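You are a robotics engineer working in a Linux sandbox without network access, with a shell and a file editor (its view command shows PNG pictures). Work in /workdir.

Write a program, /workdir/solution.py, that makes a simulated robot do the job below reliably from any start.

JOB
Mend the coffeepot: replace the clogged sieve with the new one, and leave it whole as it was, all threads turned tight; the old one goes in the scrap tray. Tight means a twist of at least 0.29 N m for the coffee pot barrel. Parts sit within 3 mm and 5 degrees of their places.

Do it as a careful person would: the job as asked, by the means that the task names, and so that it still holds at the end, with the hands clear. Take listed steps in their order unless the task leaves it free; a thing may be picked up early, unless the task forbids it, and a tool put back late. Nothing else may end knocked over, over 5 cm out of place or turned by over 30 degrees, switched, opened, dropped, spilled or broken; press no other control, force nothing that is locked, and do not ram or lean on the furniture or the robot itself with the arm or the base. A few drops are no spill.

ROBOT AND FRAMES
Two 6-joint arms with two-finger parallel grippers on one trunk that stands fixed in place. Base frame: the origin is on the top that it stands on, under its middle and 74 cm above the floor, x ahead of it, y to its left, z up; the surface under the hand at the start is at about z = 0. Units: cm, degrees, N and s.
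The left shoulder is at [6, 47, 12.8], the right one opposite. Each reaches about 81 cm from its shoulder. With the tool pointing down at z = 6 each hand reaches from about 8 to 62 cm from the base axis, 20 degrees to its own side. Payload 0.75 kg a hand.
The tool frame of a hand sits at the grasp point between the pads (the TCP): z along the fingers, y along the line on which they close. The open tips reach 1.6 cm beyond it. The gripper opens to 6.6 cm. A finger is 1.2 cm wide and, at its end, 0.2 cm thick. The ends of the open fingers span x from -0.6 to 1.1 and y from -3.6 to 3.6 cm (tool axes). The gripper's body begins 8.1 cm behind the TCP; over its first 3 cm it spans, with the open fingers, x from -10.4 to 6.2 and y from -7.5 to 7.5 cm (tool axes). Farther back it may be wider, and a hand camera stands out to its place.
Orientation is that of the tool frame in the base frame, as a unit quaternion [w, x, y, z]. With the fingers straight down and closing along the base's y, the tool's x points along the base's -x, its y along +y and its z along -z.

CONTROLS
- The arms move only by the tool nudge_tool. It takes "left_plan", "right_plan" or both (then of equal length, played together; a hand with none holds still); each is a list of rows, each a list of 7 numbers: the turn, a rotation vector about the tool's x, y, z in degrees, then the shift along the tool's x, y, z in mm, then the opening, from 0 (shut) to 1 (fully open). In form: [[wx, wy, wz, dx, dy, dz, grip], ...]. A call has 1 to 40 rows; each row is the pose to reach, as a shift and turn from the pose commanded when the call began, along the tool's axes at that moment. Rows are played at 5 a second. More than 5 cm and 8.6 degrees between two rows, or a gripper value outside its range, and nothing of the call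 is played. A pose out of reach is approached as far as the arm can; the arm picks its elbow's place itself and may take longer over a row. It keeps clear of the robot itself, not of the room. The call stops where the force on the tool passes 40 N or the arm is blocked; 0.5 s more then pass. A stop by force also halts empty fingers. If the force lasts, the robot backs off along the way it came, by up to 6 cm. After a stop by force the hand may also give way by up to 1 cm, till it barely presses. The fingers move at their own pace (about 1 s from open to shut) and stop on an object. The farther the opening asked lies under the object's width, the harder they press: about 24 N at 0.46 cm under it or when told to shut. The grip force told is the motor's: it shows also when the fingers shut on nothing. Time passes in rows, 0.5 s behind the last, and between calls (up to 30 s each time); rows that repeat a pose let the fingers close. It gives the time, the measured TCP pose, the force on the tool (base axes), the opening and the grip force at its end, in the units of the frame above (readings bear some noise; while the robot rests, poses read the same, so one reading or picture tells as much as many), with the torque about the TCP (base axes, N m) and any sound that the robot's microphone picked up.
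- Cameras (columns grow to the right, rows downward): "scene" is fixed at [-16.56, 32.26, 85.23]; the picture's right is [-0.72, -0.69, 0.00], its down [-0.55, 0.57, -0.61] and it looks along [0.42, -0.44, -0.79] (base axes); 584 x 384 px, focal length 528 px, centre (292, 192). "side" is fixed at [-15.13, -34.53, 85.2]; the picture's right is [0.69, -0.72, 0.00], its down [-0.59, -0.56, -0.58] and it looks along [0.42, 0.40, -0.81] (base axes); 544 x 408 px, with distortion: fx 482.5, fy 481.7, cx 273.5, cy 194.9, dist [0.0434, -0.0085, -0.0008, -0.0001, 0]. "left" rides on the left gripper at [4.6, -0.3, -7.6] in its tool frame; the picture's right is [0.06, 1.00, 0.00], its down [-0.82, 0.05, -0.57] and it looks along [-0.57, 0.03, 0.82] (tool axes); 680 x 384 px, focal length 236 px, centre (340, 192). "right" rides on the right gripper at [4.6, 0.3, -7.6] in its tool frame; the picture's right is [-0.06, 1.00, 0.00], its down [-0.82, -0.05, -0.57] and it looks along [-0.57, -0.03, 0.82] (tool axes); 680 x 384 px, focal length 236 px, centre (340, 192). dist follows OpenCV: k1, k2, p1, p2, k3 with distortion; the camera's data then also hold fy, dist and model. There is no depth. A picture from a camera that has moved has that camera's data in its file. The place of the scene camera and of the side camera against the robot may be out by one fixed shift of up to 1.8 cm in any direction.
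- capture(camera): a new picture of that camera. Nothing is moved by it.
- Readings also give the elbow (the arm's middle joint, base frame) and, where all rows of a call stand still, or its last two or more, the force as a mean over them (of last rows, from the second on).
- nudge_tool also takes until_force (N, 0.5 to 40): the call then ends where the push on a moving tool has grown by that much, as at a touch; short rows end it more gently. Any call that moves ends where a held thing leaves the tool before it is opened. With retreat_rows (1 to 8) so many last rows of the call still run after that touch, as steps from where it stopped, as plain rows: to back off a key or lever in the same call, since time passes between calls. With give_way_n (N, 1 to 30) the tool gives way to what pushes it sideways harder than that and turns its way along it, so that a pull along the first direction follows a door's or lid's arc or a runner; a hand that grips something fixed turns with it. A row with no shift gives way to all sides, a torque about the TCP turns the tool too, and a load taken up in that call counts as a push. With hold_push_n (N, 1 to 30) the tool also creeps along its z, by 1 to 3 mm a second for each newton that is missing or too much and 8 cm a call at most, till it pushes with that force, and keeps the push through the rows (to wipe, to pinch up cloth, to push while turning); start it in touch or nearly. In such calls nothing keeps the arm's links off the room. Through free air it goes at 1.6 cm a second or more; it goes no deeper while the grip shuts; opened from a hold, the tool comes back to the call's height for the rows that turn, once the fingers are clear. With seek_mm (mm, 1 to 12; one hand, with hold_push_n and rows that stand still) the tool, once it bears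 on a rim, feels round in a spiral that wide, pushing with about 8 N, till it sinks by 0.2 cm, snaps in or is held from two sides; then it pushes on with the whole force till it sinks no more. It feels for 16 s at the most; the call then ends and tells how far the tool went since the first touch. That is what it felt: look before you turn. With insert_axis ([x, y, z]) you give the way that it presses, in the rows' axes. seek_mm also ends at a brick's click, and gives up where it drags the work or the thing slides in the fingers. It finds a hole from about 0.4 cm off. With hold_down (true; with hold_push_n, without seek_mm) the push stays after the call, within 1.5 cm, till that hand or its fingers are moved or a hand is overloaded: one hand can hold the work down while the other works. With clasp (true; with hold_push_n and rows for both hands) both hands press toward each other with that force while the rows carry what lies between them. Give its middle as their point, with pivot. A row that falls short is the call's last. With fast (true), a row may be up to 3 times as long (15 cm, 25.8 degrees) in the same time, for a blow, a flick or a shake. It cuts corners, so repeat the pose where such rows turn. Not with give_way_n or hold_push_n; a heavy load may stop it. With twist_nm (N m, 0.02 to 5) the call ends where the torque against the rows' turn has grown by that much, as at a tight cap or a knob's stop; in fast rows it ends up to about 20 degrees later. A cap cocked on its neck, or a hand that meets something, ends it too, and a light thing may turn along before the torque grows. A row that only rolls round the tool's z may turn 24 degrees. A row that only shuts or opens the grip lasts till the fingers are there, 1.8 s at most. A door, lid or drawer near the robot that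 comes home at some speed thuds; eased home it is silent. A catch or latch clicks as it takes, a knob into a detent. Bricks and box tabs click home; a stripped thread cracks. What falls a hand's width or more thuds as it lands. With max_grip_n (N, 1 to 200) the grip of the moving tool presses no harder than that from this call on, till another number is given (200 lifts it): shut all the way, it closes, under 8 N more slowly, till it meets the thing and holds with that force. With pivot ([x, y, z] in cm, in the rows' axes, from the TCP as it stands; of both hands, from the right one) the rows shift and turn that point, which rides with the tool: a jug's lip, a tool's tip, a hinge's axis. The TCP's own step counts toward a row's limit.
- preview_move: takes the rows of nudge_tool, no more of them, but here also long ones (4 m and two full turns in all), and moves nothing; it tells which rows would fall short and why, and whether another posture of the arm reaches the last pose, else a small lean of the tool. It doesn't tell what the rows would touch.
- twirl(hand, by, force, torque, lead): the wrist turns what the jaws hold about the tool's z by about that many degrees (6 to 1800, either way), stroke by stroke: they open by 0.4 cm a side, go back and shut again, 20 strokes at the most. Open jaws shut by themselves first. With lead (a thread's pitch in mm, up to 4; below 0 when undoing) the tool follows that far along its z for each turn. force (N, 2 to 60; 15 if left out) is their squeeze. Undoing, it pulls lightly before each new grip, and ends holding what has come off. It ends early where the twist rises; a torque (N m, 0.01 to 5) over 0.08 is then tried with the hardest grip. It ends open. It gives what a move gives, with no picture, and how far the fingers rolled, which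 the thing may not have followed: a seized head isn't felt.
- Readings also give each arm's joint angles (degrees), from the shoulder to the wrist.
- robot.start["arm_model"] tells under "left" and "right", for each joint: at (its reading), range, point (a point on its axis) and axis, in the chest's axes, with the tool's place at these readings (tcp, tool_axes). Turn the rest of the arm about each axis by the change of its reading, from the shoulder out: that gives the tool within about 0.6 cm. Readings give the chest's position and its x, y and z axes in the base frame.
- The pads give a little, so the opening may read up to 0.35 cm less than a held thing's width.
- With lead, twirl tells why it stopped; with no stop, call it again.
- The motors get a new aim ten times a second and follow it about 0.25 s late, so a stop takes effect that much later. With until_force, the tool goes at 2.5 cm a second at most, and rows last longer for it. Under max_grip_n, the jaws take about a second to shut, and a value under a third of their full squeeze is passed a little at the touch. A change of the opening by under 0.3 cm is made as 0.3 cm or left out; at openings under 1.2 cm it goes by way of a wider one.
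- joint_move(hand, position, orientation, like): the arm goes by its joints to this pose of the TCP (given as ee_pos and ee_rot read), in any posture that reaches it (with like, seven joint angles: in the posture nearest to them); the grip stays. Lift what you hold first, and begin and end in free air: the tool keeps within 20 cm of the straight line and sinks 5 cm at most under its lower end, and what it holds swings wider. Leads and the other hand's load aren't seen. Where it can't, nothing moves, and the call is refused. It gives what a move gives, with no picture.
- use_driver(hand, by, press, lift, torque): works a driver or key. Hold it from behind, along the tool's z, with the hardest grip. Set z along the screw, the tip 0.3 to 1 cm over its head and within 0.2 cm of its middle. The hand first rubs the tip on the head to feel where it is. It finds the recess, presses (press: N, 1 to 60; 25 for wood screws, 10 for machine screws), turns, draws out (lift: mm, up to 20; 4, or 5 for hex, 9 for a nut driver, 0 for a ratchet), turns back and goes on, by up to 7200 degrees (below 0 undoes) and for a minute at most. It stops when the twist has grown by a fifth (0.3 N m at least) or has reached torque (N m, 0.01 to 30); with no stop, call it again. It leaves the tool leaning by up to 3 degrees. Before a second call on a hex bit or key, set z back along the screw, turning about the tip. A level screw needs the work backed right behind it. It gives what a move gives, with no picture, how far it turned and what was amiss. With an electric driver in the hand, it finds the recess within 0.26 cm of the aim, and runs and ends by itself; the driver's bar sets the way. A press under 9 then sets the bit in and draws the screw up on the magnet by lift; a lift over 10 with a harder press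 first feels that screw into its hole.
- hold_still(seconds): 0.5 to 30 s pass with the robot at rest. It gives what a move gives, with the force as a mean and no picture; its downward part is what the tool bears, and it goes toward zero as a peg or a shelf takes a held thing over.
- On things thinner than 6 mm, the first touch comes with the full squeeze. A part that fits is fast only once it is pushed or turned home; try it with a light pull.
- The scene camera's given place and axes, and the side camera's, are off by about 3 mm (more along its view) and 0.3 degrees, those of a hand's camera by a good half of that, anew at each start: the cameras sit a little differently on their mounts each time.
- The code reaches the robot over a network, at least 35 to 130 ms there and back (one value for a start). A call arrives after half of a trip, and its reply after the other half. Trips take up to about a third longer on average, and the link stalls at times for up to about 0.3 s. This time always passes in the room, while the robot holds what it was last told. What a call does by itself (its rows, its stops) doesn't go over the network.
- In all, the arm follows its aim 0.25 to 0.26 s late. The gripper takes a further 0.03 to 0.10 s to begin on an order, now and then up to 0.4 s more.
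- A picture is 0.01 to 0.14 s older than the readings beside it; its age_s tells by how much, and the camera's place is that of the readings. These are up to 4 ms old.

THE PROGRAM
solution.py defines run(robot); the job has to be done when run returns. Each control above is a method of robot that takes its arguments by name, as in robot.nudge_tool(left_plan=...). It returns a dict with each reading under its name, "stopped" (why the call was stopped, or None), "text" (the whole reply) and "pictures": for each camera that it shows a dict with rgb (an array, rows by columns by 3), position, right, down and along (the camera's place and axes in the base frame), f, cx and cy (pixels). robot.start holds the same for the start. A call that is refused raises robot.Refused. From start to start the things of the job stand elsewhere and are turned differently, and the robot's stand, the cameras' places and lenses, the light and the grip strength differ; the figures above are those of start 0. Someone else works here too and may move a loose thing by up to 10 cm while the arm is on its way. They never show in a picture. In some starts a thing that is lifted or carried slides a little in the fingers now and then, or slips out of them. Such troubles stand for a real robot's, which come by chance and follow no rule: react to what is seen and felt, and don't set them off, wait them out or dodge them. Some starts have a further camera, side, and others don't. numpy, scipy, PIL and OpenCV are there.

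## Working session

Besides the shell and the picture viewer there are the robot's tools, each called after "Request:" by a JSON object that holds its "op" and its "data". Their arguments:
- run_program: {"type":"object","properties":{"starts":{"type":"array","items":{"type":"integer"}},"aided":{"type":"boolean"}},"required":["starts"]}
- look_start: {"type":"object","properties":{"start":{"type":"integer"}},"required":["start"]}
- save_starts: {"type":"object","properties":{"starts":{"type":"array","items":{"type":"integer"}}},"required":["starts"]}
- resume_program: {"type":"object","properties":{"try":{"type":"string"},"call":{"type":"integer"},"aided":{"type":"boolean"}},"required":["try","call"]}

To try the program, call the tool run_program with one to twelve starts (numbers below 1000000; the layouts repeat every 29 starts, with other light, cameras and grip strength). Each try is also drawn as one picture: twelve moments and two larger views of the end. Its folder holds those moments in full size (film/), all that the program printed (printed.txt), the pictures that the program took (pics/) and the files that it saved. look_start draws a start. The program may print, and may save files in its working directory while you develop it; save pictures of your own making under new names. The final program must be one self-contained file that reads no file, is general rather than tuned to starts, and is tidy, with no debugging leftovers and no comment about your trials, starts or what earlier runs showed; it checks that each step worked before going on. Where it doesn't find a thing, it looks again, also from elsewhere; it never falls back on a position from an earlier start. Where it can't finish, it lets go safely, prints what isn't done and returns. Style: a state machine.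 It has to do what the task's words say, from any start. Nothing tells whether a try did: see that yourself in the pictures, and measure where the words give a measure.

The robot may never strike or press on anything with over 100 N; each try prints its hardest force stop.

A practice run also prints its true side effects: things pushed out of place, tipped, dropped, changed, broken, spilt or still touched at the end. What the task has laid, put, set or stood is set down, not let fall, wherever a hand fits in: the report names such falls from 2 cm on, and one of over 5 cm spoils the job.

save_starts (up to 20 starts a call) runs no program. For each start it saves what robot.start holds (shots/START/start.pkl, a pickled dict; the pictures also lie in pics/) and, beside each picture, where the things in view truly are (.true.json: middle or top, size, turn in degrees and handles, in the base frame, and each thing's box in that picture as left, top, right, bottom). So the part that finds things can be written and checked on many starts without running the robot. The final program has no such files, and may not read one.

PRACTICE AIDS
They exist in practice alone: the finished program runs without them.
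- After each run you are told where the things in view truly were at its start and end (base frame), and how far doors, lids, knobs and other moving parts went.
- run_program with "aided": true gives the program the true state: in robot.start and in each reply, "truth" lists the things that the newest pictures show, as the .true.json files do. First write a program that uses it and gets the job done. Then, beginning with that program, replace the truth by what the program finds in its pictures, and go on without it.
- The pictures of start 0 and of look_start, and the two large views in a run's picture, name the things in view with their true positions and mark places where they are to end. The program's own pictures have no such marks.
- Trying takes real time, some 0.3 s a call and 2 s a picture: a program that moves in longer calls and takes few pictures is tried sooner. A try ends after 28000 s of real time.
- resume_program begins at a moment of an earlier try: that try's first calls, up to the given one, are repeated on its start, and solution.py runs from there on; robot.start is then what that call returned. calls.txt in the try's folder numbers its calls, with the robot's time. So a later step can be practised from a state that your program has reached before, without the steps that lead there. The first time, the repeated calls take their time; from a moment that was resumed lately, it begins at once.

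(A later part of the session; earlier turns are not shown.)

```bash
cd /workdir && cat src/00_head.py src/10_shapes.py src/20_vision.py
```

```text
from enum import Enum, auto

import cv2
import numpy as np
from scipy.optimize import least_squares
from scipy.spatial.transform import Rotation

UP = np.array([0.0, 0.0, 1.0])
DOWN = np.diag([-1.0, 1.0, -1.0])


# ---------------------------------------------------------------- geometry

def unit(v):
    return v / np.linalg.norm(v, axis=-1, keepdims=True)


def turn(rotvec):
    return Rotation.from_rotvec(rotvec, degrees=True).as_matrix()


def rotvec(matrix):
    return Rotation.from_matrix(matrix).as_rotvec(degrees=True)


def from_quat(q):
    return Rotation.from_quat([q[1], q[2], q[3], q[0]]).as_matrix()


def swing(a, b):
    """The smallest rotation that takes direction a to direction b."""
    axis = np.cross(a, b)
    size = np.linalg.norm(axis)
    return turn(axis / max(size, 1e-9) * np.degrees(np.arctan2(size, a @ b)))


def lean(axis):
    return np.degrees(np.arccos(np.clip(axis[2], -1, 1)))


def heading(degrees):
    return np.array([np.cos(np.radians(degrees)), np.sin(np.radians(degrees)), 0.0])


def bearing(v):
    return np.degrees(np.arctan2(v[1], v[0]))


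def wrap(degrees):
    return (degrees + 180) % 360 - 180


def flat(v):
    return np.array([v[0], v[1], 0.0])


def gap(a, b):
    return np.hypot(a[0] - b[0], a[1] - b[1])


def crossing(lines):
    """The point nearest to some lines, each given by two points."""
    across = [np.eye(3) - np.outer(unit(b - a), unit(b - a)) for a, b in lines]
    return np.linalg.solve(sum(across), sum(matrix @ a for matrix, (a, _) in zip(across, lines)))


def tool_axes(yaw, pitch=0.0):
    """Fingers down, camera looking toward `yaw`, fingers raised that way by `pitch`."""
    return turn([0, 0, yaw]) @ turn([0, -pitch, 0]) @ DOWN


# ---------------------------------------------------------------- the parts

# Kinds of edge, going outward: weights on the step in brightness, in greyness and on their sizes.
# Level metal mirrors the grey ceiling, upright metal the wooden table; knobs are black.
GREY_IN = (0, -1, 0.25, 0)
GREY_OUT = (0, 1, 0.25, 0)
DARK_IN = (0.6, 0, 0, 0)
ANY_EDGE = (0, 0, 0.5, 0.5)


class Outline:
    """The edges of a shape that a camera sees, as points about the shape's foot."""

    def __init__(self, points, outward, tangents, kinds):
        self.points, self.outward, self.tangents = points, outward, tangents
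        self.kinds = np.array(kinds, np.float32)

    def normals(self, view, foot):
        pixels = view.project(foot + self.points)
        along = unit(view.project(foot + self.points + 0.01 * self.tangents) - pixels + 1e-9)
        normals = along[:, ::-1] * [1, -1]
        out = view.project(foot + self.points + 0.01 * self.outward) - pixels
        return pixels, normals * np.sign((normals * out).sum(1))[:, None]


class Turned:
    """A round part, heights from its foot: edge rings, upright walls, and what blocks the view."""

    def __init__(self, rings=(), walls=(), solids=(), pivot=0.0):
        self.rings, self.walls, self.solids = list(rings), list(walls), list(solids)
        self.pivot = pivot

    def topped(self, other, z):
        return Turned(self.rings + [(r, h + z, kind) for r, h, kind in other.rings],
                      self.walls + [(r, a + z, b + z, kind) for r, a, b, kind in other.walls],
                      self.solids + [(a, b, h + z) for a, b, h in other.solids], other.pivot + z)

    def shows(self, points, eye):
        seen = np.ones(len(points), bool)
        radius = np.hypot(points[:, 0], points[:, 1])
        for inner, outer, z in self.solids:
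            share = (z - points[:, 2]) / (eye[2] - points[:, 2])
            passing = np.linalg.norm((points + (eye - points) * share[:, None])[:, :2], axis=1)
            clear = np.where(radius < inner + 0.01, passing < inner - 0.05, passing > outer + 0.05)
            seen &= clear | (share < 0.004) | (share > 1)
        return seen

    def outline(self, foot, axis, eye, count):
        frame = swing(UP, axis)
        eye = (eye - foot) @ frame
        points, outward, tangents, kinds = [], [], [], []
        for r, z, kind in self.rings:
            angles = np.linspace(0, 2 * np.pi, max(8, int(count * min(1, r / 2))), endpoint=False)
            radial = np.c_[np.cos(angles), np.sin(angles), 0 * angles]
            points.append(radial * r + UP * z)
            outward.append(radial)
            tangents.append(np.cross(UP, radial))
            kinds += [kind] * len(angles)
        for r, low, high, kind in self.walls:
            spread = np.degrees(np.arccos(min(1, r / max(np.hypot(*eye[:2]), 1e-3))))
            heights = np.linspace(low, high, max(2, int(count * (high - low) / 25)))
            for side in (-1, 1) if spread > 10 else ():
                radial = heading(bearing(eye) + side * spread)
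                points.append(radial * r + UP * heights[:, None])
                outward.append(np.tile(radial, (len(heights), 1)))
                tangents.append(np.tile(UP, (len(heights), 1)))
                kinds += [kind] * len(heights)
        seen = self.shows(np.vstack(points), eye)
        return Outline(*(np.vstack(part)[seen] @ frame.T for part in (points, outward, tangents)),
                       np.array(kinds)[seen])


def along_path(corners, spacing):
    """Evenly spaced points on a broken line, with its direction at each."""
    points, tangents = [], []
    for a, b in zip(corners, corners[1:]):
        count = max(1, round(np.linalg.norm(b - a) / spacing))
        points.append(a + (b - a) * (np.arange(count)[:, None] + 0.5) / count)
        tangents.append(np.tile(unit(b - a), (count, 1)))
    return np.vstack(points), np.vstack(tangents)


class Fingertips:
    """The dark ends of both fingers in the tool frame."""

    EDGE = np.array([[-0.58, 0.0, -1.1], [-0.12, 0.0, 1.55], [0.87, 0.0, 1.55], [1.37, 1.31, -1.1]])
    pivot = 0.0

    def __init__(self, width):
        self.edges = [(self.EDGE + [0, width / 2, 0]) * [1, side, 1] for side in (-1, 1)]

    def outline(self, foot, axis, eye, count):
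        points, tangents, outward = [], [], []
        for edge in self.edges:
            on_edge, directions = along_path(edge, 8 / count)
            across = np.cross(directions, unit(on_edge - eye))
            points.append(on_edge)
            tangents.append(directions)
            outward.append(across * np.sign(((on_edge - edge.mean(0)) * across).sum(1))[:, None])
        points = np.vstack(points)
        return Outline(points, np.vstack(outward), np.vstack(tangents), [DARK_IN] * len(points))


class Handle:
    """The pot's black handle, a bent tube, when it points toward `yaw`."""

    PATH = np.array([[4.6, 0, 6.1], [6.3, 0, 6.55], [7.2, 0, 6.2], [7.7, 0, 5.3], [7.7, 0, 2.3]])
    RADIUS = 0.62
    BODY = Turned(solids=[(-1, 4.3, z) for z in (2, 4, 6)] + [(-1, 3.3, z) for z in (8, 10, 12, 14)])
    pivot = 0.0

    def __init__(self, yaw):
        self.path = self.PATH @ turn([0, 0, yaw]).T

    def outline(self, foot, axis, eye, count):
        middle, tangents = (np.tile(part, (2, 1)) for part in along_path(self.path, 8 / count))
        outward = unit(np.cross(tangents, foot + middle - eye))
        outward[:len(middle) // 2] *= -1
        points = middle + outward * self.RADIUS
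        seen = self.BODY.shows(points, eye - foot)
        return Outline(points[seen], outward[seen], tangents[seen], [DARK_IN] * seen.sum())


LID = Turned(rings=[(3.1, 0.82, GREY_IN), (2.75, 0.99, GREY_OUT), (2.0, 2.78, GREY_IN), (1.0, 4.17, DARK_IN)],
             solids=[(-1, 3.1, 0.82), (-1, 2.4, 1.9), (-1, 2.0, 2.78), (-1, 1.0, 3.5), (-1, 1.0, 4.17)], pivot=2.0)
BARREL = Turned(rings=[(3.0, 6.2, GREY_IN), (2.75, 6.2, DARK_IN)],
                solids=[(2.75, 3.0, z) for z in (2, 4, 6.2)], pivot=6.2)
JUG = Turned(rings=[(3.42, 9.5, GREY_IN), (3.17, 9.5, DARK_IN)], solids=[(3.17, 3.42, 9.5)], pivot=9.5)
TAMPER = Turned(rings=[(2.6, 0.3, GREY_IN), (0.95, 7.75, DARK_IN)],
                solids=[(-1, 0.95, z) for z in (1, 2, 3, 4, 5, 6, 7, 7.75)], pivot=3.0)
SIEVE = Turned(rings=[(2.95, 0.3, GREY_IN), (0.5, 3.1, ANY_EDGE)], walls=[(0.5, 0.6, 2.9, ANY_EDGE)],
               solids=[(-1, 0.5, z) for z in (1, 2, 3.1)], pivot=0.3)
LONE_BARREL = Turned(BARREL.rings + [(3.0, 0.0, ANY_EDGE), (2.75, 0.0, ANY_EDGE)], [(3.0, 0.3, 5.5, ANY_EDGE)],
                     [(2.75, 3.0, z) for z in (1, 2, 4, 6.2)], pivot=6.2)
OPEN_POT = JUG.topped(BARREL, 8.6)
WHOLE_POT = OPEN_POT.topped(LID, 14.2)
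BOARD_TOP = 0.8
TRAY_FLOOR = 0.4


# ---------------------------------------------------------------- vision

class View:
    """A picture with the place of its camera, as brightness and greyness channels."""

    def __init__(self, picture, origin, axes):
        self.rgb = picture["rgb"]
        self.origin, self.axes = origin, axes
        self.f = picture["f"]
        self.centre = np.array([picture["cx"], picture["cy"]]) - 0.5
        log = np.log(cv2.GaussianBlur(self.rgb.astype(np.float32), (0, 0), 0.7) + 15)
        self.log = log
        self.channels = np.dstack([log.mean(2), log @ np.float32([-0.25, -1.5, 1.75])])
        self.free = np.zeros(self.rgb.shape[:2], np.uint8)
        self.free[3:-3, 3:-3] = 1
        self.slopes = {}

    def project(self, points):
        local = (points - self.origin) @ self.axes
        return local[..., :2] / np.maximum(local[..., 2:], 0.5) * self.f + self.centre

    def on_level(self, pixels, z):
        rays = np.c_[(pixels - self.centre) / self.f, np.ones(len(pixels))] @ self.axes.T
        return self.origin + rays * ((z - self.origin[2]) / np.minimum(rays[:, 2:], -1e-3))

    def hide(self, points, margin=3):
        hull = cv2.convexHull(np.round(self.project(points)).astype(np.int32))
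        cv2.fillConvexPoly(self.free, hull, 0)
        cv2.polylines(self.free, [hull], True, 0, 2 * margin)

    def hide_part(self, shape, foot, axis):
        ring = np.array([heading(angle) for angle in range(0, 360, 20)]) @ swing(UP, axis).T
        self.hide(np.vstack([foot + axis * z + ring * r for r, z, _ in shape.rings]), 2)

    def index(self, pixels):
        height, width = self.free.shape
        return (np.clip(pixels[..., 1] + 0.5, 0, height - 1).astype(int) * width
                + np.clip(pixels[..., 0] + 0.5, 0, width - 1).astype(int))

    def is_free(self, pixels):
        return self.free.ravel()[self.index(pixels)] > 0

    def sample(self, image, pixels):
        return cv2.remap(image, pixels.astype(np.float32), None, cv2.INTER_LINEAR,
                         borderMode=cv2.BORDER_REPLICATE)

    def slope(self, blur):
        """Per pixel: both channels' steps along the columns, then along the rows."""
        if blur not in self.slopes:
            smooth = cv2.GaussianBlur(self.channels, (0, 0), blur)
            rows, columns = np.gradient(smooth, axis=(0, 1))
            self.slopes[blur] = (np.dstack([columns, rows]) * (1 + 1.5 * blur)).reshape(-1, 4)
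        return self.slopes[blur]


def response(steps, kinds):
    """How well outward steps of brightness and greyness suit each kind of edge."""
    bright, grey = steps[..., 0], steps[..., 1]
    return (kinds[..., 0] * bright + kinds[..., 1] * grey
            + kinds[..., 2] * np.abs(bright) + kinds[..., 3] * np.abs(grey))


def rate(view, shape, feet, axis, blur, count=24):
    """Scores many places for a shape at once; they lie within a few cm of each other."""
    middle = feet.mean(0)
    outline = shape.outline(middle, axis, view.origin, count)
    if len(outline.points) < 6:
        return np.zeros(len(feet))
    normals = outline.normals(view, middle)[1].astype(np.float32)
    index = view.index(view.project((feet[:, None] + outline.points).astype(np.float32)))
    slopes = view.slope(blur)[index]
    across = slopes[..., :2] * normals[:, :1] + slopes[..., 2:] * normals[:, 1:]
    along = slopes[..., :2] * normals[:, 1:] - slopes[..., 2:] * normals[:, :1]
    value = response(across, outline.kinds) - 0.7 * response(np.abs(along), np.abs(outline.kinds))
    free = view.free.ravel()[index]
    return (np.tanh(value / 0.15) * free).sum(1) / (0.7 * free.sum(1) + 0.3 * len(normals))


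def grid(middle, reach, step):
    axes = [np.arange(-np.round(r / s), np.round(r / s) + 1) * s for r, s in zip(reach, step)]
    return middle + np.stack(np.meshgrid(*axes), -1).reshape(-1, 3)


class Sighting:
    """Where a shape's foot is, where its axis points and how well its edges were met."""

    def __init__(self, foot, axis, score=0.0, certainty=None):
        self.foot, self.axis, self.score, self.certainty = foot, axis, score, certainty

    def at(self, height):
        return self.foot + self.axis * height


def match_edges(view, outline, foot, width):
    """For each outline point: the offset of the best edge along its normal, and its weight."""
    pixels, normals = outline.normals(view, foot)
    offsets = np.arange(-width - 1.5, width + 1.6, 0.5)
    profile = view.sample(view.channels, pixels[:, None] + normals[:, None] * offsets[:, None])
    value = response(profile[:, 4:] - profile[:, :-4], outline.kinds[:, None])
    offsets = offsets[2:-2]
    best = (value * np.exp(-0.5 * (offsets / width) ** 2))[:, 1:-1].argmax(1) + 1
    before, peak, after = (value[np.arange(len(best)), best + k] for k in (-1, 0, 1))
    shift = np.clip(0.5 * (before - after) / np.minimum(before - 2 * peak + after, -1e-4), -1, 1)
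    free = view.is_free(pixels)
    weight = np.clip((peak - 0.03) / 0.12, 0, 1) * free
    return pixels, normals, offsets[best] + 0.5 * shift, weight, free


def refine(view, shape, foot, axis, sigma_z, sigma_tilt, widths=(3, 2, 1.5, 1.5, 1.5)):
    """Fits a shape to the edges near it; height and tilt are held by the given spreads."""
    prior = 1 / np.array([3.0, 3.0, sigma_z, *[np.radians(sigma_tilt)] * 2]) ** 2
    state = np.zeros(5)
    pivot, first_axis = foot + axis * shape.pivot, axis
    for width in widths:
        outline = shape.outline(foot, axis, view.origin, 96)
        if len(outline.points) < 10:
            return Sighting(foot, axis)
        pixels, normals, offset, weight, free = match_edges(view, outline, foot, width)
        arms = outline.points - axis * shape.pivot
        motions = [np.eye(3)[k] for k in range(3)] + [np.cross(np.eye(3)[k], arms) for k in range(2)]
        slope = np.stack([((view.project(foot + outline.points + 1e-3 * m) - pixels) * normals).sum(1)
                          for m in motions], 1) * 1e3
        step = np.zeros(5)
        for _ in range(4):
            close = 1 / (1 + ((offset - slope @ step) / (0.4 * width)) ** 2)
            certainty = slope.T @ (slope * (weight * close)[:, None])
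            step = np.linalg.solve(certainty + np.diag(prior),
                                   slope.T @ (weight * close * offset) - prior * state)
        state += step
        axis = turn([*np.degrees(state[3:]), 0]) @ first_axis
        foot = pivot + state[:3] - axis * shape.pivot
    score = (weight * close).sum() / (0.7 * free.sum() + 0.3 * len(free))
    return Sighting(foot, axis, score, certainty)


def locate(view, shape, foot, axis=UP, reach=1.5, sigma_z=0.3, sigma_tilt=1.0):
    """Finds a shape within `reach` of where it is thought to be."""
    distance = np.linalg.norm(foot + axis * shape.pivot - view.origin)
    pixel = distance / view.f
    tiles = grid(foot, [reach - 2 if reach > 3 else 0] * 2 + [0], [4, 4, 1])
    span = 2.0 if reach > 3 else reach
    found = []
    for tile in tiles:
        feet = grid(tile, [span, span, 1.5 * sigma_z], [2.5 * pixel, 2.5 * pixel, 10 * pixel])
        scores = rate(view, shape, feet, axis, 1.3)
        for _ in range(2):
            best = scores.argmax()
            found.append((scores[best], feet[best]))
            scores[np.linalg.norm((feet - feet[best])[:, :2], axis=1) < 0.5] = -1
    found.sort(key=lambda item: -item[0])
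    sightings = []
    for _, place in found[:4]:
        feet = grid(place, [4 * pixel, 4 * pixel, 8 * pixel], [pixel, pixel, 4 * pixel])
        place = feet[rate(view, shape, feet, axis, 0.6).argmax()]
        place = place + (view.origin - place) * (foot[2] - place[2]) / (view.origin[2] - place[2]) * (sigma_z < 0.1)
        sightings.append(refine(view, shape, place, axis, sigma_z, sigma_tilt))
    return max(sightings, key=lambda s: s.score)



def handle_scores(view, foot):
    """How well the handle shows for each second degree that it might point to."""
    return np.array([rate(view, Handle(yaw), foot[None], UP, 1.3)[0] for yaw in range(0, 360, 2)])


class Ground:
    """The table seen from above, in cells that are wood, the green board, the red tray or else."""

    CELL = 0.4

    def __init__(self, view, middle, z):
        ticks = np.arange(-65, 66) * self.CELL
        self.cells = np.stack(np.meshgrid(middle[0] + ticks, middle[1] + ticks, [z], indexing="ij"), -1)[:, :, 0]
        pixels = view.project(self.cells)
        colour = view.sample(view.log, pixels)
        self.known = view.is_free(pixels) & ((self.cells - view.origin) @ view.axes[:, 2] > 5)
        red, blue = colour[..., 0] - colour[..., 1], colour[..., 2] - colour[..., 1]
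        woody = self.known & (red > 0.08) & (red < 0.5) & (blue < -0.12)
        if woody.any():
            red, blue = red - np.median(red[woody]), blue - np.median(blue[woody])
        self.wood = self.known & (np.abs(red) < 0.17) & (np.abs(blue) < 0.2)
        self.green = self.known & (red < -0.25) & (blue < 0.25)
        self.red = self.known & (red > 0.35)

    def share(self, mask, kernel):
        return cv2.filter2D(mask.astype(np.float32), -1, kernel / kernel.sum(), borderType=cv2.BORDER_CONSTANT)

    def patch(self, half, yaw=None):
        """A disc, or a square turned by `yaw`, as a kernel."""
        ticks = np.arange(-22, 23) * self.CELL
        points = np.stack(np.meshgrid(ticks, ticks, indexing="ij"), -1)
        if yaw is None:
            return np.float32(np.linalg.norm(points, axis=-1) <= half)
        return np.float32(np.abs(points @ turn([0, 0, yaw])[:2, :2]).max(-1) <= half)

    def tray(self):
        """The middle of the red tray, or None."""
        votes = self.red * 1.0 - 0.6 * (self.known & ~self.red)
        fits = np.max([self.share(votes, self.patch(6.0, yaw)) for yaw in range(0, 90, 10)], axis=0)
        return flat(self.cells[fits >= fits.max() - 0.005].mean(0)) if fits.max() > 0.45 else None

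    def level_spots(self):
        """Places where a part can stand wholly on the board or wholly on the bare table."""
        disc = self.patch(4.0)
        on_board, on_table = self.share(self.green, disc) > 0.985, self.share(self.wood, disc) > 0.985
        return np.r_[self.cells[on_board] * [1, 1, 0] + UP * BOARD_TOP, self.cells[on_table] * [1, 1, 0]]
```

```bash
cd /workdir && cat src/30_arm.py
```

```text
# ---------------------------------------------------------------- the arms

JOINTS = [0, 1, 3, 4, 5, 6]
# Friction lets each joint trail its aim by this much either way; the shoulder also sags (degrees).
BAND = np.array([0.15, 1.1, 0.5, 0.12, 0.22, 0.2])
SAG = np.array([0, -0.45, 0, 0, 0, 0])
OPEN = 6.6
TOUCH = 11.0
FINGER = np.array([[0.9, 0, 1.6], [-0.15, 0, 1.6], [-1.2, 0, -4.5], [2.0, 0, -4.5], [2.0, 3.2, -4.5], [-1.2, 7, -4.5]])


class Trouble(Exception):
    """A step did not work out."""


class Chain:
    """The kinematics of one arm."""

    def __init__(self, model, chest):
        self.rest = np.array(model["at"])[JOINTS]
        self.limits = np.array(model["range"])[JOINTS]
        self.points = np.array(model["point"])[JOINTS] + chest
        self.axes = unit(np.array(model["axis"])[JOINTS])
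        self.tcp = np.array(model["tcp"]) + chest
        self.tool = Rotation.from_matrix(np.array(model["tool_axes"]).T).as_matrix()
        self.shoulder = self.points[1]

    def pose(self, q):
        """The TCP, the tool's axes, and how both change with each joint."""
        rotation, shift, axes, points = np.eye(3), np.zeros(3), [], []
        for joint, axis, point in zip(turn(self.axes * (q - self.rest)[:, None]), self.axes, self.points):
            axes.append(rotation @ axis)
            points.append(rotation @ point + shift)
            shift = shift + rotation @ (point - joint @ point)
            rotation = rotation @ joint
        p = rotation @ self.tcp + shift
        axes = np.array(axes)
        return p, rotation @ self.tool, np.r_[np.radians(np.cross(axes, p - np.array(points)).T), axes.T]

    def solve(self, p, R, q):
        """The joint angles near q for a pose, or for the nearest that the arm reaches."""
        for _ in range(40):
            here, axes, slope = self.pose(q)
            miss = np.r_[p - here, rotvec(R @ axes.T)]
            if np.abs(miss).max() < 1e-3:
                break
            step = np.linalg.solve(slope.T @ slope + 1e-4 * np.eye(6), slope.T @ miss)
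            q = np.clip(q + step / max(1, np.abs(step).max() / 15), *self.limits.T)
        return q


class Arm:
    """One arm with its camera. p and R are the tool's pose, with the known errors taken out."""

    def __init__(self, robot, side):
        self.robot, self.side = robot, side
        self.chain = Chain(robot.start["arm_model"][side], np.array(robot.start["chest position"]))
        self.arms = [self]
        self.offsets, self.hints = np.zeros(6), []
        self.mount = None
        self.read(robot.start)
        self.aim, self.stuck = self.q + SAG, np.zeros(6)
        self.opening = self.width

    def read(self, reply):
        self.reply = reply
        q = np.array(reply[self.side + "_joint angles"])[JOINTS]
        p, R, slope = self.chain.pose(q)
        miss = np.r_[reply[self.side + "_ee_pos"] - p, rotvec(from_quat(reply[self.side + "_ee_rot"]) @ R.T)]
        weights = 0.035 / np.array([0.01, 0.01, 0.01, 0.04, 0.04, 0.04])
        slope = slope * weights[:, None]
        self.q = q + np.linalg.solve(slope.T @ slope + np.eye(6), slope.T @ (miss * weights))
        self.p, self.R, _ = self.chain.pose(self.q + self.offsets)
        self.width = reply[self.side + "_width"]
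        self.force = np.array(reply[self.side + "_ft_force"])
        self.twist = reply[self.side + "_wrist_torque"][2]

    def call(self, control, **arguments):
        reply = getattr(self.robot, control)(**arguments)
        for arm in self.arms:
            arm.read(reply)
        return reply

    def nudge(self, rows, **options):
        """Plays rows. A stop that no option asked for is trouble."""
        plan = [[*map(float, row), min(1.0, self.opening / OPEN)] for row in rows]
        stopped = self.call("nudge_tool", **{self.side + "_plan": plan}, **options)["stopped"]
        if stopped:
            self.aim, self.stuck = self.q + SAG, np.zeros(6)
            if not options:
                raise Trouble(f"the {self.side} arm was stopped: {stopped}")
        return stopped

    def steer(self, aims, **options):
        """Commands a row for each set of joint angles. Tells of a stop."""
        for start in range(0, len(aims), 40):
            origin, axes, _ = self.chain.pose(self.aim)
            poses = [self.chain.pose(aim) for aim in aims[start:start + 40]]
            self.aim = aims[start:start + 40][-1]
            stopped = self.nudge([[*rotvec(axes.T @ R), *(10 * (p - origin) @ axes)] for p, R, _ in poses], **options)
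            if stopped:
                return stopped
        return None

    def play(self, path, step, pace=5.0, **options):
        """Leads the joints along a path, aiming ahead of each by its friction, in rows of at
        most `step` cm and `pace` degrees. Tells of a stop."""
        first, lag = self.q, self.aim - SAG - self.q
        way, mark, aims = np.zeros(6), first.copy(), [self.aim]
        for q in path:
            moving = np.abs(q - mark) > 0.01
            way[moving], mark[moving] = np.sign(q - mark)[moving], q[moving]
            lag = np.where((way != 0) & (way * lag < 0.85 * BAND), 0.85 * way * BAND, lag)
            aims.append(q + SAG + lag + 0.05 * way * (self.stuck * way > 0))
        motions = np.array([self.chain.pose(a)[2] @ (b - a) for a, b in zip(aims, aims[1:])])
        lengths = np.maximum(np.linalg.norm(motions[:, :3], axis=1) / step,
                             np.linalg.norm(motions[:, 3:], axis=1) / pace)
        marks = np.r_[0, np.cumsum(lengths + 1e-6)]
        shares = np.linspace(0, marks[-1], int(np.ceil(marks[-1])) + 1)[1:]
        stopped = self.steer(np.stack([np.interp(shares, marks, joint) for joint in np.array(aims).T], 1), **options)
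        if not stopped:
            moved = (self.q - first) * way > np.clip(0.4 * np.abs(path[-1] - first), 0.08, 0.4)
            self.stuck = np.where(moved, 0, way)
            self.aim = np.where(moved, self.q + SAG + way * BAND, self.aim)
        return stopped

    def ease(self):
        """Takes the pressure off whatever the tool bears on."""
        self.stuck = np.zeros(6)
        self.steer([self.q + SAG + np.clip(self.aim - SAG - self.q, -0.5 * BAND, 0.5 * BAND)])

    def route(self, p, R):
        change = rotvec(R @ self.R.T)
        count = int(np.ceil(max(1, np.linalg.norm(p - self.p) / 1.5, np.linalg.norm(change) / 5)))
        path = [self.q + self.offsets]
        for share in np.arange(1, count + 1) / count:
            path.append(self.chain.solve(self.p + (p - self.p) * share, turn(change * share) @ self.R, path[-1]))
        return np.array(path[1:]) - self.offsets

    def go(self, p, R=None, step=2.0, **options):
        """Moves the tool along a straight line. Tells of a stop."""
        return self.play(self.route(p, self.R if R is None else R), step, **options)

    def correction(self, p, R, slack_z):
        """The joint steps toward a pose; a joint is reversed only where that is worth its backlash."""
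        slope = self.chain.pose(self.q + self.offsets)[2]
        weights = 1 / np.array([0.03, 0.03, slack_z, 0.5, 0.5, 1.5])
        slope, miss = slope * weights[:, None], weights * np.r_[p - self.p, rotvec(R @ self.R.T)]
        lag = self.aim - SAG - self.q
        least, best = miss @ miss, None
        for choice in range(1, 64):
            used = (choice >> np.arange(6)) & 1 > 0
            steps = np.zeros(6)
            steps[used] = np.linalg.lstsq(slope[:, used], miss, rcond=None)[0]
            backlash = np.maximum(BAND - np.sign(steps) * lag, 0)[used]
            cost = ((slope @ steps - miss) ** 2).sum() + ((backlash / 0.7) ** 2).sum() + 0.1 * used.sum()
            if cost < least:
                least, best = cost, steps
        return best

    def trim(self, p, R, slack_z=0.15):
        steps = self.correction(p, R, slack_z)
        if steps is not None:
            self.play([self.q + 0.1 * steps, self.q + steps], 0.5)
        return steps is not None

    def settle(self, p, R, within=0.08, slack_z=0.2):
        """Brings the tool to a pose as exactly as the joints allow."""
        if np.linalg.norm(p - self.p) > 1.5 or np.linalg.norm(rotvec(R @ self.R.T)) > 3:
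            self.go(p, R, 1.0)
        for _ in range(6):
            near = gap(p, self.p) < within and abs(p[2] - self.p[2]) < slack_z + 0.05
            if near and np.linalg.norm(rotvec(R @ self.R.T)[:2]) < 1.2 or not self.trim(p, R, slack_z):
                break

    def descend(self, p, R, stride=0.35, axis=UP):
        """Comes down an axis to p in short steps, and ends at a touch. Tells how far it stayed above p."""
        for _ in range(int((self.p - p) @ axis / stride) + 6):
            left = (self.p - p) @ axis
            if left < 0.12 or self.force[2] > TOUCH:
                break
            self.trim(p + axis * max(left - stride, -0.05), R, 0.1)
        return (self.p - p) @ axis

    def roll(self, angle, rise=0.0, pace=15.0, **options):
        """Turns the last joint to `angle` while the tool rises along its own axis."""
        goal = self.chain.solve(self.p - self.R[:, 2] * rise, self.R, self.q + self.offsets) - self.offsets
        goal = np.r_[goal[:5] if rise else self.q[:5], angle]
        return self.play([self.q + (goal - self.q) * share for share in (0.1, 1)], 2.0, pace, **options)

    def reaches(self, p, R):
        q = self.chain.solve(p, R, self.q + self.offsets)
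        here, axes, _ = self.chain.pose(q)
        return np.linalg.norm(here - p) < 0.1 and np.linalg.norm(rotvec(R @ axes.T)) < 0.5 and q[2] > 14

    def outward(self, point):
        """The yaw in which the hand faces away from its shoulder."""
        return bearing(point - self.chain.shoulder)

    def grip(self, opening, **options):
        self.opening = opening
        self.nudge(np.zeros((2, 6)), **options)

    def calibrate_camera(self):
        """Finds how the camera sits on the hand from where it sees the fingertips."""
        self.call("hold_still", seconds=0.5)
        picture = self.robot.capture(camera=self.side)["pictures"][self.side]
        p, R, _ = self.chain.pose(self.q)
        axes = Rotation.from_matrix(np.stack([picture[k] for k in ("right", "down", "along")], 1)).as_matrix()
        view, tips = View(picture, (picture["position"] - p) @ R, R.T @ axes), Fingertips(self.width)
        shifts = grid(np.zeros(3), [0.6, 0.6, 0.6], [0.06, 0.06, 0.15])
        fit = refine(view, tips, shifts[rate(view, tips, shifts, UP, 1.0).argmax()], UP, 1.0, 0.01)
        self.mount = (view.origin - fit.foot * (fit.score > 0.45), view.axes)
        return fit.score > 0.45

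    def look(self):
        self.call("hold_still", seconds=0.5)
        picture = self.robot.capture(camera=self.side)["pictures"][self.side]
        view = View(picture, self.p + self.R @ self.mount[0], self.R @ self.mount[1])
        for side in (-1, 1):
            view.hide(self.p + ((FINGER + [0, self.width / 2, 0]) * [1, side, 1]) @ self.R.T)
        return view

    def learn(self, sighting, shape, landmark):
        """Takes a sighting of a thing that stands upright on the table as a hint of the joints'
        offsets, and returns it as it is with them. Sightings of one landmark share its place."""
        spread = np.linalg.inv(sighting.certainty / 4 + 0.1 * np.eye(5))
        spread += np.diag([0.12, 0.12, 0.15, 0.008, 0.008]) ** 2
        foot, axis = (sighting.foot - self.p) @ self.R, sighting.axis @ self.R
        self.hints.append((self.q, foot + axis * shape.pivot, axis, shape.pivot, np.linalg.inv(spread), landmark))
        landmarks = list(dict.fromkeys(hint[-1] for hint in self.hints))
        state = np.r_[self.offsets, np.zeros(2 * len(landmarks))]
        for attempt in range(4):
            prior = np.r_[np.full(6, 1 / 2.5 ** 2), np.zeros(2 * len(landmarks))]
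            normal, pull = np.diag(prior), -prior * state
            for q, point, direction, height, certainty, name in self.hints:
                p, R, slope = self.chain.pose(q + state[:6])
                arm, up, slot = R @ point, R @ direction, 6 + 2 * landmarks.index(name)
                miss = np.r_[p + arm - [*state[slot:slot + 2], height], -up[1], up[0]]
                rows, spin = np.zeros((5, len(state))), np.radians(slope[3:])
                rows[:, :6] = np.r_[slope[:3] + np.cross(spin.T, arm).T, spin[:2]]
                rows[:2, slot:slot + 2] = -np.eye(2)
                weight = certainty / (1 + (attempt > 0) * (miss @ certainty @ miss) / 10)
                normal, pull = normal + rows.T @ weight @ rows, pull - rows.T @ weight @ miss
            state += np.linalg.solve(normal, pull)
        self.offsets = state[:6]
        self.read(self.reply)
        return Sighting(self.p + self.R @ foot, self.R @ axis, sighting.score, sighting.certainty)
```

```bash
cd /workdir && sed -n 1,420p src/40_job.py
```

```text
# ---------------------------------------------------------------- the job

# Both hands reach the pot from above at this spot, and the right one its handle.
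WORK_SPOT = np.array([22.5, 2.0, 0.0])
WORK_HANDLE = -105.0
CRUISE = 23.0
PAD = 0.35
SEEN = 0.3
THREAD = 720.0
PITCH = 0.3
STROKE = 160.0
TIGHT = 0.5
HAND = np.array([[x, y, -8.1] for x in np.linspace(-10.4, 6.2, 7) for y in np.linspace(-7.5, 7.5, 7)]
                + [[x, side * y, z] for side in (-1, 1) for x, y, z in ((0, 3.6, 1.6), (0, 5, -1.5), (0, 7, -4.5))]
                + [[6, 0, -6.5]])


class State(Enum):
    SURVEY = "find the pot and the scrap tray"
    FETCH_POT = "bring the pot within reach of both hands"
    LID_OFF = "take the lid off"
    TAMPER_OUT = "take the tamper out"
    BARREL_OFF = "unscrew the barrel"
    SCRAP_SIEVE = "put the clogged sieve in the scrap tray"
    SIEVE_IN = "put the new sieve in"
    BARREL_ON = "set the barrel on"
    TIGHTEN = "turn the barrel tight"
    TAMPER_IN = "put the tamper in"
    LID_ON = "put the lid on"
    RETURN_POT = "stand the pot back in its place"
    DONE = "done"


ORDER = list(State)
TRIES = 3


class Place(Enum):
    POT = auto()
    HAND = auto()
    TABLE = auto()
    UNKNOWN = auto()


class Part:
    """A part that is handled. Its height and grip count from its foot. In the pot, the foot rests at
    `seat`, enters its bore at `rim`, and is above all that lies under it at `clear`."""

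    def __init__(self, name, shape, arm, height, grip, width, opening, seat, rim, clear):
        self.name, self.shape, self.arm = name, shape, arm
        self.height, self.grip, self.width, self.opening = height, grip, width, opening
        self.seat, self.rim, self.clear = seat, rim, clear
        self.place = Place.POT
        self.standing = self.in_hand = self.spot = None

    def held(self):
        return Sighting(self.arm.p + self.arm.R @ self.in_hand.foot, self.arm.R @ self.in_hand.axis)

    def upright_at(self, foot):
        """The tool's pose that holds the part upright with its foot at a place."""
        R = tool_axes(self.arm.outward(foot))
        R = swing(R @ self.in_hand.axis, UP) @ R
        return foot - R @ self.in_hand.foot, R

    def check_held(self):
        if self.arm.width < self.width - 0.5:
            self.place = Place.UNKNOWN
            raise Trouble(f"the {self.name} slipped out of the fingers")


class Job:
    def __init__(self, robot):
        left, right = self.left, self.right = Arm(robot, "left"), Arm(robot, "right")
        left.arms = right.arms = [left, right]
        self.lid = Part("lid", LID, left, 4.6, 4.95, 1.9, 4.4, 14.2, 14.8, 16.5)
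        self.tamper = Part("tamper", TAMPER, left, 7.9, 7.6, 1.9, 3.8, 8.6, 14.8, 14.8)
        self.barrel = Part("barrel", LONE_BARREL, left, 6.2, 5.5, 5.9, OPEN, 9.2, 9.5, 11.4)
        self.old = Part("clogged sieve", SIEVE, right, 3.1, 2.9, 1.0, 3.0, 8.3, 9.5, 9.5)
        self.new = Part("new sieve", SIEVE, left, 3.1, 2.9, 1.0, 3.0, 8.3, 9.5, 9.5)
        self.new.place = Place.UNKNOWN
        self.parts = [self.lid, self.tamper, self.barrel, self.old, self.new]
        self.pot = self.handle = self.home = self.tray = None
        self.engaged = THREAD
        self.handle_held = False
        self.landmark = 0

    # -------- moving about

    def travel(self, arm, p, R, height=CRUISE):
        """Up, over and down, once the other hand is out of the way."""
        other = self.right if arm is self.left else self.left
        if other is self.left or not self.handle_held:
            self.rest(other)
        self.pass_over(arm, p, R, height)

    def pass_over(self, arm, p, R, height):
        if arm is self.right and self.handle_held:
            self.release_handle()
        if abs(arm.q[5]) > 100:
            arm.go(flat(arm.p) + UP * max(arm.p[2], min(height, arm.p[2] + 5)))
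            arm.roll(0.0)
        if gap(p, arm.p) > 3:
            if arm.p[2] < height - 1:
                arm.go(flat(arm.p) + UP * height)
            if p[2] < height - 1:
                arm.go(flat(p) + UP * height, R)
        arm.go(p, R)

    def rest(self, arm):
        spot = np.array([20.0, 27.0 if arm is self.left else -27.0, 26.0])
        if np.linalg.norm(arm.p - spot) > 3:
            self.pass_over(arm, spot, tool_axes(arm.outward(spot)), CRUISE)

    def regard(self, arm, point, distance, swerve=0.0, pitch=0.0):
        """Looks at a point from `distance` before the fingers, leaning the hand as reach demands."""
        for lift in range(int(pitch), 65, 5):
            R = tool_axes(arm.outward(point) + swerve, lift)
            if arm.reaches(point - R[:, 2] * distance, R):
                break
        p = point - R[:, 2] * distance
        self.travel(arm, p, R, max(p[2], CRUISE) if gap(p, arm.p) > 12 or arm.p[2] < 20 else p[2])
        return arm.look()

    def obstacles(self, but=None):
        """Upright cylinders that the hands keep clear of: middle, radius and top."""
        found = [(np.zeros(3), 6.0, 5.0), (np.zeros(3), 3.0, 99.0),
                 (self.pot, 8.7, 10.0), (self.pot, 3.3, 18.8 if self.barrel.place is Place.POT else 11.5)]
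        return found + [(part.standing.foot, 3.1, part.standing.foot[2] + part.height)
                        for part in self.parts if part.place is Place.TABLE and part is not but]

    def clearance(self, p, R, but=None):
        points = p + HAND @ R.T
        return min(np.maximum(np.linalg.norm((points - middle)[:, :2], axis=1) - radius, points[:, 2] - top).min()
                   for middle, radius, top in self.obstacles(but))

    # -------- finding things

    def seat_of(self, part):
        return part.seat - (PITCH * np.clip(self.engaged, 0, THREAD) / 360 if part is self.barrel else 0)

    def pot_shape(self):
        if self.barrel.place is not Place.POT:
            return JUG
        shape = JUG.topped(BARREL, self.seat_of(self.barrel))
        return shape.topped(LID, self.lid.seat) if self.lid.place is Place.POT else shape

    def search_pot(self, arm):
        shape = self.pot_shape()
        spots = [np.array([x, y, 0.0]) for y in (1, -7, 9) for x in (25, 17, 34)]
        for spot in spots if self.pot is None else [self.pot] + spots:
            view = self.regard(arm, spot + UP * 12, 19, pitch=15)
            seen = locate(view, shape, spot, reach=14, sigma_z=1.0, sigma_tilt=4)
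            if seen.score > SEEN:
                view = self.regard(arm, flat(seen.at(shape.pivot)) + UP * 16, 9, pitch=15)
                seen = locate(view, shape, flat(seen.at(shape.pivot)) - seen.axis * shape.pivot + UP * shape.pivot,
                              seen.axis, reach=2.5, sigma_z=1.0, sigma_tilt=4)
                if seen.score > SEEN:
                    self.landmark += 1
                    return self.learn_from_pot(arm, seen), view
        raise Trouble("the pot is not to be seen")

    def learn_from_pot(self, arm, seen):
        seen = arm.learn(seen, self.pot_shape(), self.landmark)
        self.pot = flat(seen.at(self.pot_shape().pivot))
        return seen

    def sight_pot(self, view, reach=1.5):
        """The pot in a picture from nearby, or None if it is not where it was."""
        seen = locate(view, self.pot_shape(), self.pot, reach=reach, sigma_z=0.4, sigma_tilt=2.5)
        if seen.score < SEEN:
            return None
        self.pot = flat(seen.at(self.pot_shape().pivot))
        return seen

    def approach_pot(self, arm, height, distance, swerve=0.0, pitch=0.0):
        """Brings the hand's camera before the pot and sights it, searching if it has been moved."""
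        for _ in range(2):
            view = self.regard(arm, self.pot + UP * height, distance, swerve, pitch)
            seen = self.sight_pot(view, 3.0)
            if seen:
                return seen, view
            self.search_pot(arm)
        raise Trouble("the pot does not show from nearby")

    def get_bearings(self, arm):
        """Views the pot from several sides to learn the arm's errors; returns the handle's scores."""
        for _ in range(3):
            if arm.calibrate_camera():
                break
            arm.go(arm.p + [-4, 0, 0])
        seen, view = self.search_pot(arm)
        scores = handle_scores(view, seen.foot)
        for swerve, pitch, distance in ((40, 10, 9), (0, 40, 10), (-35, 10, 9), (0, 0, 6.5)):
            seen, view = self.approach_pot(arm, 16, distance, swerve, pitch)
            scores += handle_scores(view, seen.foot)
            self.learn_from_pot(arm, seen)
        return scores

    def search_part(self, part, near):
        """Looks over the table for a part that stands on it, nearest places first."""
        spots = [np.array([x, y, 0.0]) for x in (18, 32) for y in (-4, 10, 22, 34)]
        for spot in [flat(near)] + sorted(spots, key=lambda spot: gap(spot, near)):
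            view = self.regard(part.arm, spot, CRUISE + 1)
            for middle, radius, top in self.obstacles(part)[3:]:
                view.hide_part(Turned([(radius, z, ANY_EDGE) for z in (0, top)]), flat(middle), UP)
            seen = locate(view, part.shape, spot + UP * 0.5, reach=14, sigma_z=0.6, sigma_tilt=8)
            if seen.score > SEEN:
                view = self.regard(part.arm, seen.at(part.grip), 11)
                seen = locate(view, part.shape, seen.foot, seen.axis, reach=2, sigma_z=0.6, sigma_tilt=8)
                if seen.score > SEEN:
                    part.place, part.standing = Place.TABLE, seen
                    return
        raise Trouble(f"the {part.name} is not to be seen")

    def find_tray(self):
        spots = [np.array([x, y, 0.0]) for y in (-21, -13, -30) for x in (24, 15, 33)]
        for spot in spots if self.tray is None else [self.tray] + spots:
            for _ in range(3):
                middle = Ground(self.regard(self.right, spot + heading(self.right.outward(spot)) * 3, CRUISE + 1),
                                spot, 1.2).tray()
                if middle is None:
                    break
                if gap(middle, spot) < 3:
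                    self.tray = middle
                    return
                spot = middle
        raise Trouble("the scrap tray is not to be seen")

    def free_spot(self, part):
        """A level, empty place for a part, with room for the hand."""
        arm = self.left
        for middle in ([24, 27, 0], [15, 22, 0], [32, 24, 0], [24, 35, 0]):
            middle = np.array(middle, float)
            spots = Ground(self.regard(arm, middle + heading(arm.outward(middle)) * 3, 30), middle, 0.4).level_spots()
            costs = [gap(spot, self.pot) - 8 * spot[2] for spot in spots]
            for spot in spots[np.argsort(costs)]:
                if (24 < gap(spot, arm.chain.shoulder) < 46 and 12 < spot[0] < 35 and gap(spot, self.pot) > 17
                        and all(gap(spot, at) > radius + 6.3 for at, radius, _ in self.obstacles(part))):
                    return spot
        raise Trouble(f"there is no room to put the {part.name} down")

    # -------- handling parts

    def close_on(self, part, seen, R, refresh):
        """Comes down round a part, looking once more just above it, and shuts the fingers."""
        arm, back = part.arm, -R[:, 2]
        aside = R[:, 0] * (0.0 if part is self.barrel else PAD)
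        above = 2.3 + part.height - part.grip
        if abs(arm.opening - part.opening) > 0.3:
            arm.grip(part.opening)
        arm.settle(seen.at(part.grip) - aside + back * (above + 0.7), R, 0.25, 0.4)
        seen = refresh(arm.look(), seen)
        if seen is None:
            raise Trouble(f"the {part.name} is no longer where it was")
        p = seen.at(part.grip) - aside
        if part is self.barrel:
            arm.settle(p + back * above, R, 0.1)
        if arm.descend(p + back * 0.2, R, 0.6 if part is self.barrel else 1.0, back) > 0.5:
            arm.go(p + back * (above + 1), R)
            raise Trouble(f"the fingers do not pass the {part.name}")
        arm.settle(p, R, 0.12)
        arm.ease()
        arm.grip(0.0)
        if abs(arm.width - part.width) > 0.45:
            arm.grip(part.opening)
            arm.go(p + back * (above + 1), R)
            raise Trouble(f"the fingers did not get the {part.name}")
        part.in_hand = Sighting((seen.foot - arm.p) @ arm.R * [1, 0, 1], seen.axis @ arm.R)

    def grasp_in_pot(self, part):
        def refresh(view, before):
            seen = self.sight_pot(view, 1.0)
            return seen and Sighting(seen.at(seat), UP)

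        seat = self.seat_of(part)
        seen, _ = self.approach_pot(part.arm, seat + part.grip, 7)
        self.landmark += 1
        seen = self.learn_from_pot(part.arm, seen)
        self.close_on(part, Sighting(seen.at(seat), UP), tool_axes(part.arm.outward(self.pot)), refresh)

    def grasp_on_table(self, part):
        def refresh(view, before, reach=1.0):
            seen = locate(view, part.shape, before.foot, before.axis, reach=reach, sigma_z=0.4, sigma_tilt=tilt)
            return seen if seen.score > SEEN else None

        arm, tilt = part.arm, 8 if part.shape is SIEVE else 2
        seen = refresh(self.regard(arm, part.standing.at(part.grip), 10), part.standing, 3.0)
        if seen is None:
            self.search_part(part, part.standing.foot)
            seen = part.standing
        axis = seen.axis if lean(seen.axis) > 5 else UP
        choices = [swing(UP, axis) @ tool_axes(arm.outward(seen.foot) + swerve)
                   for swerve in (0, 30, -30, 60, -60, 90, -90)]
        R = max(choices, key=lambda R: min(2.0, self.clearance(seen.at(part.grip), R, part)))
        arm.go(seen.at(part.grip) + axis * 9, R)
        self.close_on(part, seen, R, refresh)
        part.place = Place.HAND
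        arm.go(arm.p + UP * 2, step=0.6)

    def measure_held(self, part, view):
        """Sees how a part sits in the fingers."""
        part.check_held()
        arm, before = part.arm, part.held()
        seen = locate(view, part.shape, before.foot, before.axis, reach=0.7, sigma_z=0.4, sigma_tilt=3)
        if seen.score > SEEN:
            part.in_hand = Sighting((seen.foot - arm.p) @ arm.R, seen.axis @ arm.R)

    def lift_out(self, part):
        arm, part.place = part.arm, Place.HAND
        start, R, rise = arm.p, arm.R, part.clear + 1.8 - part.held().foot[2]
        for share in np.linspace(0, 1, 2 + int(rise / 2.5))[1:] if rise > 0.3 else ():
            arm.go(start + UP * rise * share, R, 0.6)
            part.check_held()

    def let_go(self, part, place):
        arm = part.arm
        arm.ease()
        arm.grip(part.opening)
        part.place = place
        arm.go(arm.p - arm.R[:, 2] * (3.5 + part.height - part.grip), step=0.8)

    def set_down(self, part):
        arm = part.arm
        p, R = part.upright_at(part.spot)
        self.travel(arm, p + UP * 3, R, max(arm.p[2], 11.5 + part.grip))
        self.measure_held(part, arm.look())
        p, R = part.upright_at(part.spot)
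        arm.go(p + UP * 1.0, R, 0.6)
        arm.descend(p - UP * 0.9, R)
        part.check_held()
        part.standing = Sighting(flat(part.held().foot) + UP * part.spot[2], UP)
        self.let_go(part, Place.TABLE)

    def sight_past(self, part):
        """Finds the pot's mouth from both sides of it, past a held part."""
        arm, lines = part.arm, []
        for side in (6, -6):
            p, R = part.upright_at(self.pot + UP * (part.clear + 2))
            self.travel(arm, p + R[:, 1] * side, R, p[2])
            view = arm.look()
            self.measure_held(part, view)
            view.hide_part(part.shape, part.held().foot, part.held().axis)
            seen = self.sight_pot(view, 2.0)
            if seen is None:
                raise Trouble("the pot is no longer where it was")
            lines.append((view.origin, seen.at(part.rim)))
        return crossing(lines)

    def insert(self, part):
        """Lowers a held part on the pot's axis down to its seat."""
        arm = part.arm
        p, R = part.upright_at(self.sight_past(part) - UP * part.rim)
        arm.go(p + UP * (part.clear + 1.7), R, 1.0)
        arm.settle(p + UP * (part.rim + 0.5), R, 0.06, 0.15)
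        arm.look()
        for height, stride in ((max(part.rim - 0.6, part.seat), 0.35), (part.seat + 1, 1.0), (part.seat - 0.4, 0.35)):
            arm.descend(p + UP * height, R, stride)
            part.check_held()
        arm.look()
        if arm.p[2] - p[2] > part.seat + 0.45:
            raise Trouble(f"the {part.name} does not go in")

    # -------- the pot

    def carry_pot(self, spot, handle):
        """Takes the whole pot by its barrel and puts it down at a spot, the handle toward `handle`."""
        arm = self.left
        swerve = -wrap(handle - self.handle) / 2
        self.approach_pot(arm, 14, 11, swerve, 40)
        yaw = arm.outward(self.pot) + swerve
        first, last = tool_axes(yaw, 45), tool_axes(yaw + wrap(handle - self.handle), 45)
        if arm.opening < OPEN:
            arm.grip(OPEN)
        arm.settle(self.pot + UP * 12.7 - first[:, 2] * 6, first, 0.2, 0.3)
        seen = self.sight_pot(arm.look(), 1.0)
        if seen is None:
            raise Trouble("the pot is no longer where it was")
        p = seen.at(12.7) - first[:, 0] * PAD
        arm.settle(p - first[:, 2] * 3.5, first, 0.15, 0.3)
        arm.go(p, first, 0.6)
        arm.grip(0.0)
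        if abs(arm.width - self.barrel.width) < 0.45:
            height = arm.p[2]
            goal = spot + UP * height + flat(turn([0, 0, wrap(handle - self.handle)]) @ (arm.p - self.pot))
            arm.go(arm.p + UP * 1.5, first, 0.5)
            arm.go(goal + UP * 1.5, last, 0.8)
            arm.go(goal - UP * 0.2, last, 0.3)
            self.pot, self.handle = spot, handle
        arm.grip(OPEN)
        arm.go(arm.p - arm.R[:, 2] * 9, step=1.0)
        self.landmark += 1

    def hold_handle(self):
        arm = self.right
        _, view = self.approach_pot(arm, 9, 16, wrap(self.handle + 180 - arm.outward(self.pot)), 35)
        self.handle = 2.0 * handle_scores(view, self.pot).argmax()
        R = tool_axes(self.handle + 180, 58)
        p = self.pot + heading(self.handle) * 7.1 + UP * 6.3
        arm.go(p - R[:, 2] * 7, R)
        arm.grip(3.6)
        arm.settle(p - R[:, 2] * 4, R, 0.25, 0.3)
        self.handle_held = True
        seen = locate(arm.look(), Handle(self.handle), self.pot, reach=1.2, sigma_z=0.4, sigma_tilt=0.01)
        if seen.score > SEEN:
            arm.settle(p + seen.foot - self.pot, R, 0.12)
            arm.grip(0.0)
        if not 0.8 < arm.width < 1.6:
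            self.release_handle()
            raise Trouble("the fingers did not get the handle")

    def release_handle(self):
        arm, self.handle_held = self.right, False
        arm.grip(3.6)
        arm.go(arm.p - arm.R[:, 2] * 7, step=1.0)
        arm.go(arm.p + UP * 8)
        arm.grip(OPEN)

    def grasp_thread(self):
        """One hand on the handle, one on the barrel. Returns the TCP's place for no turns engaged."""
```

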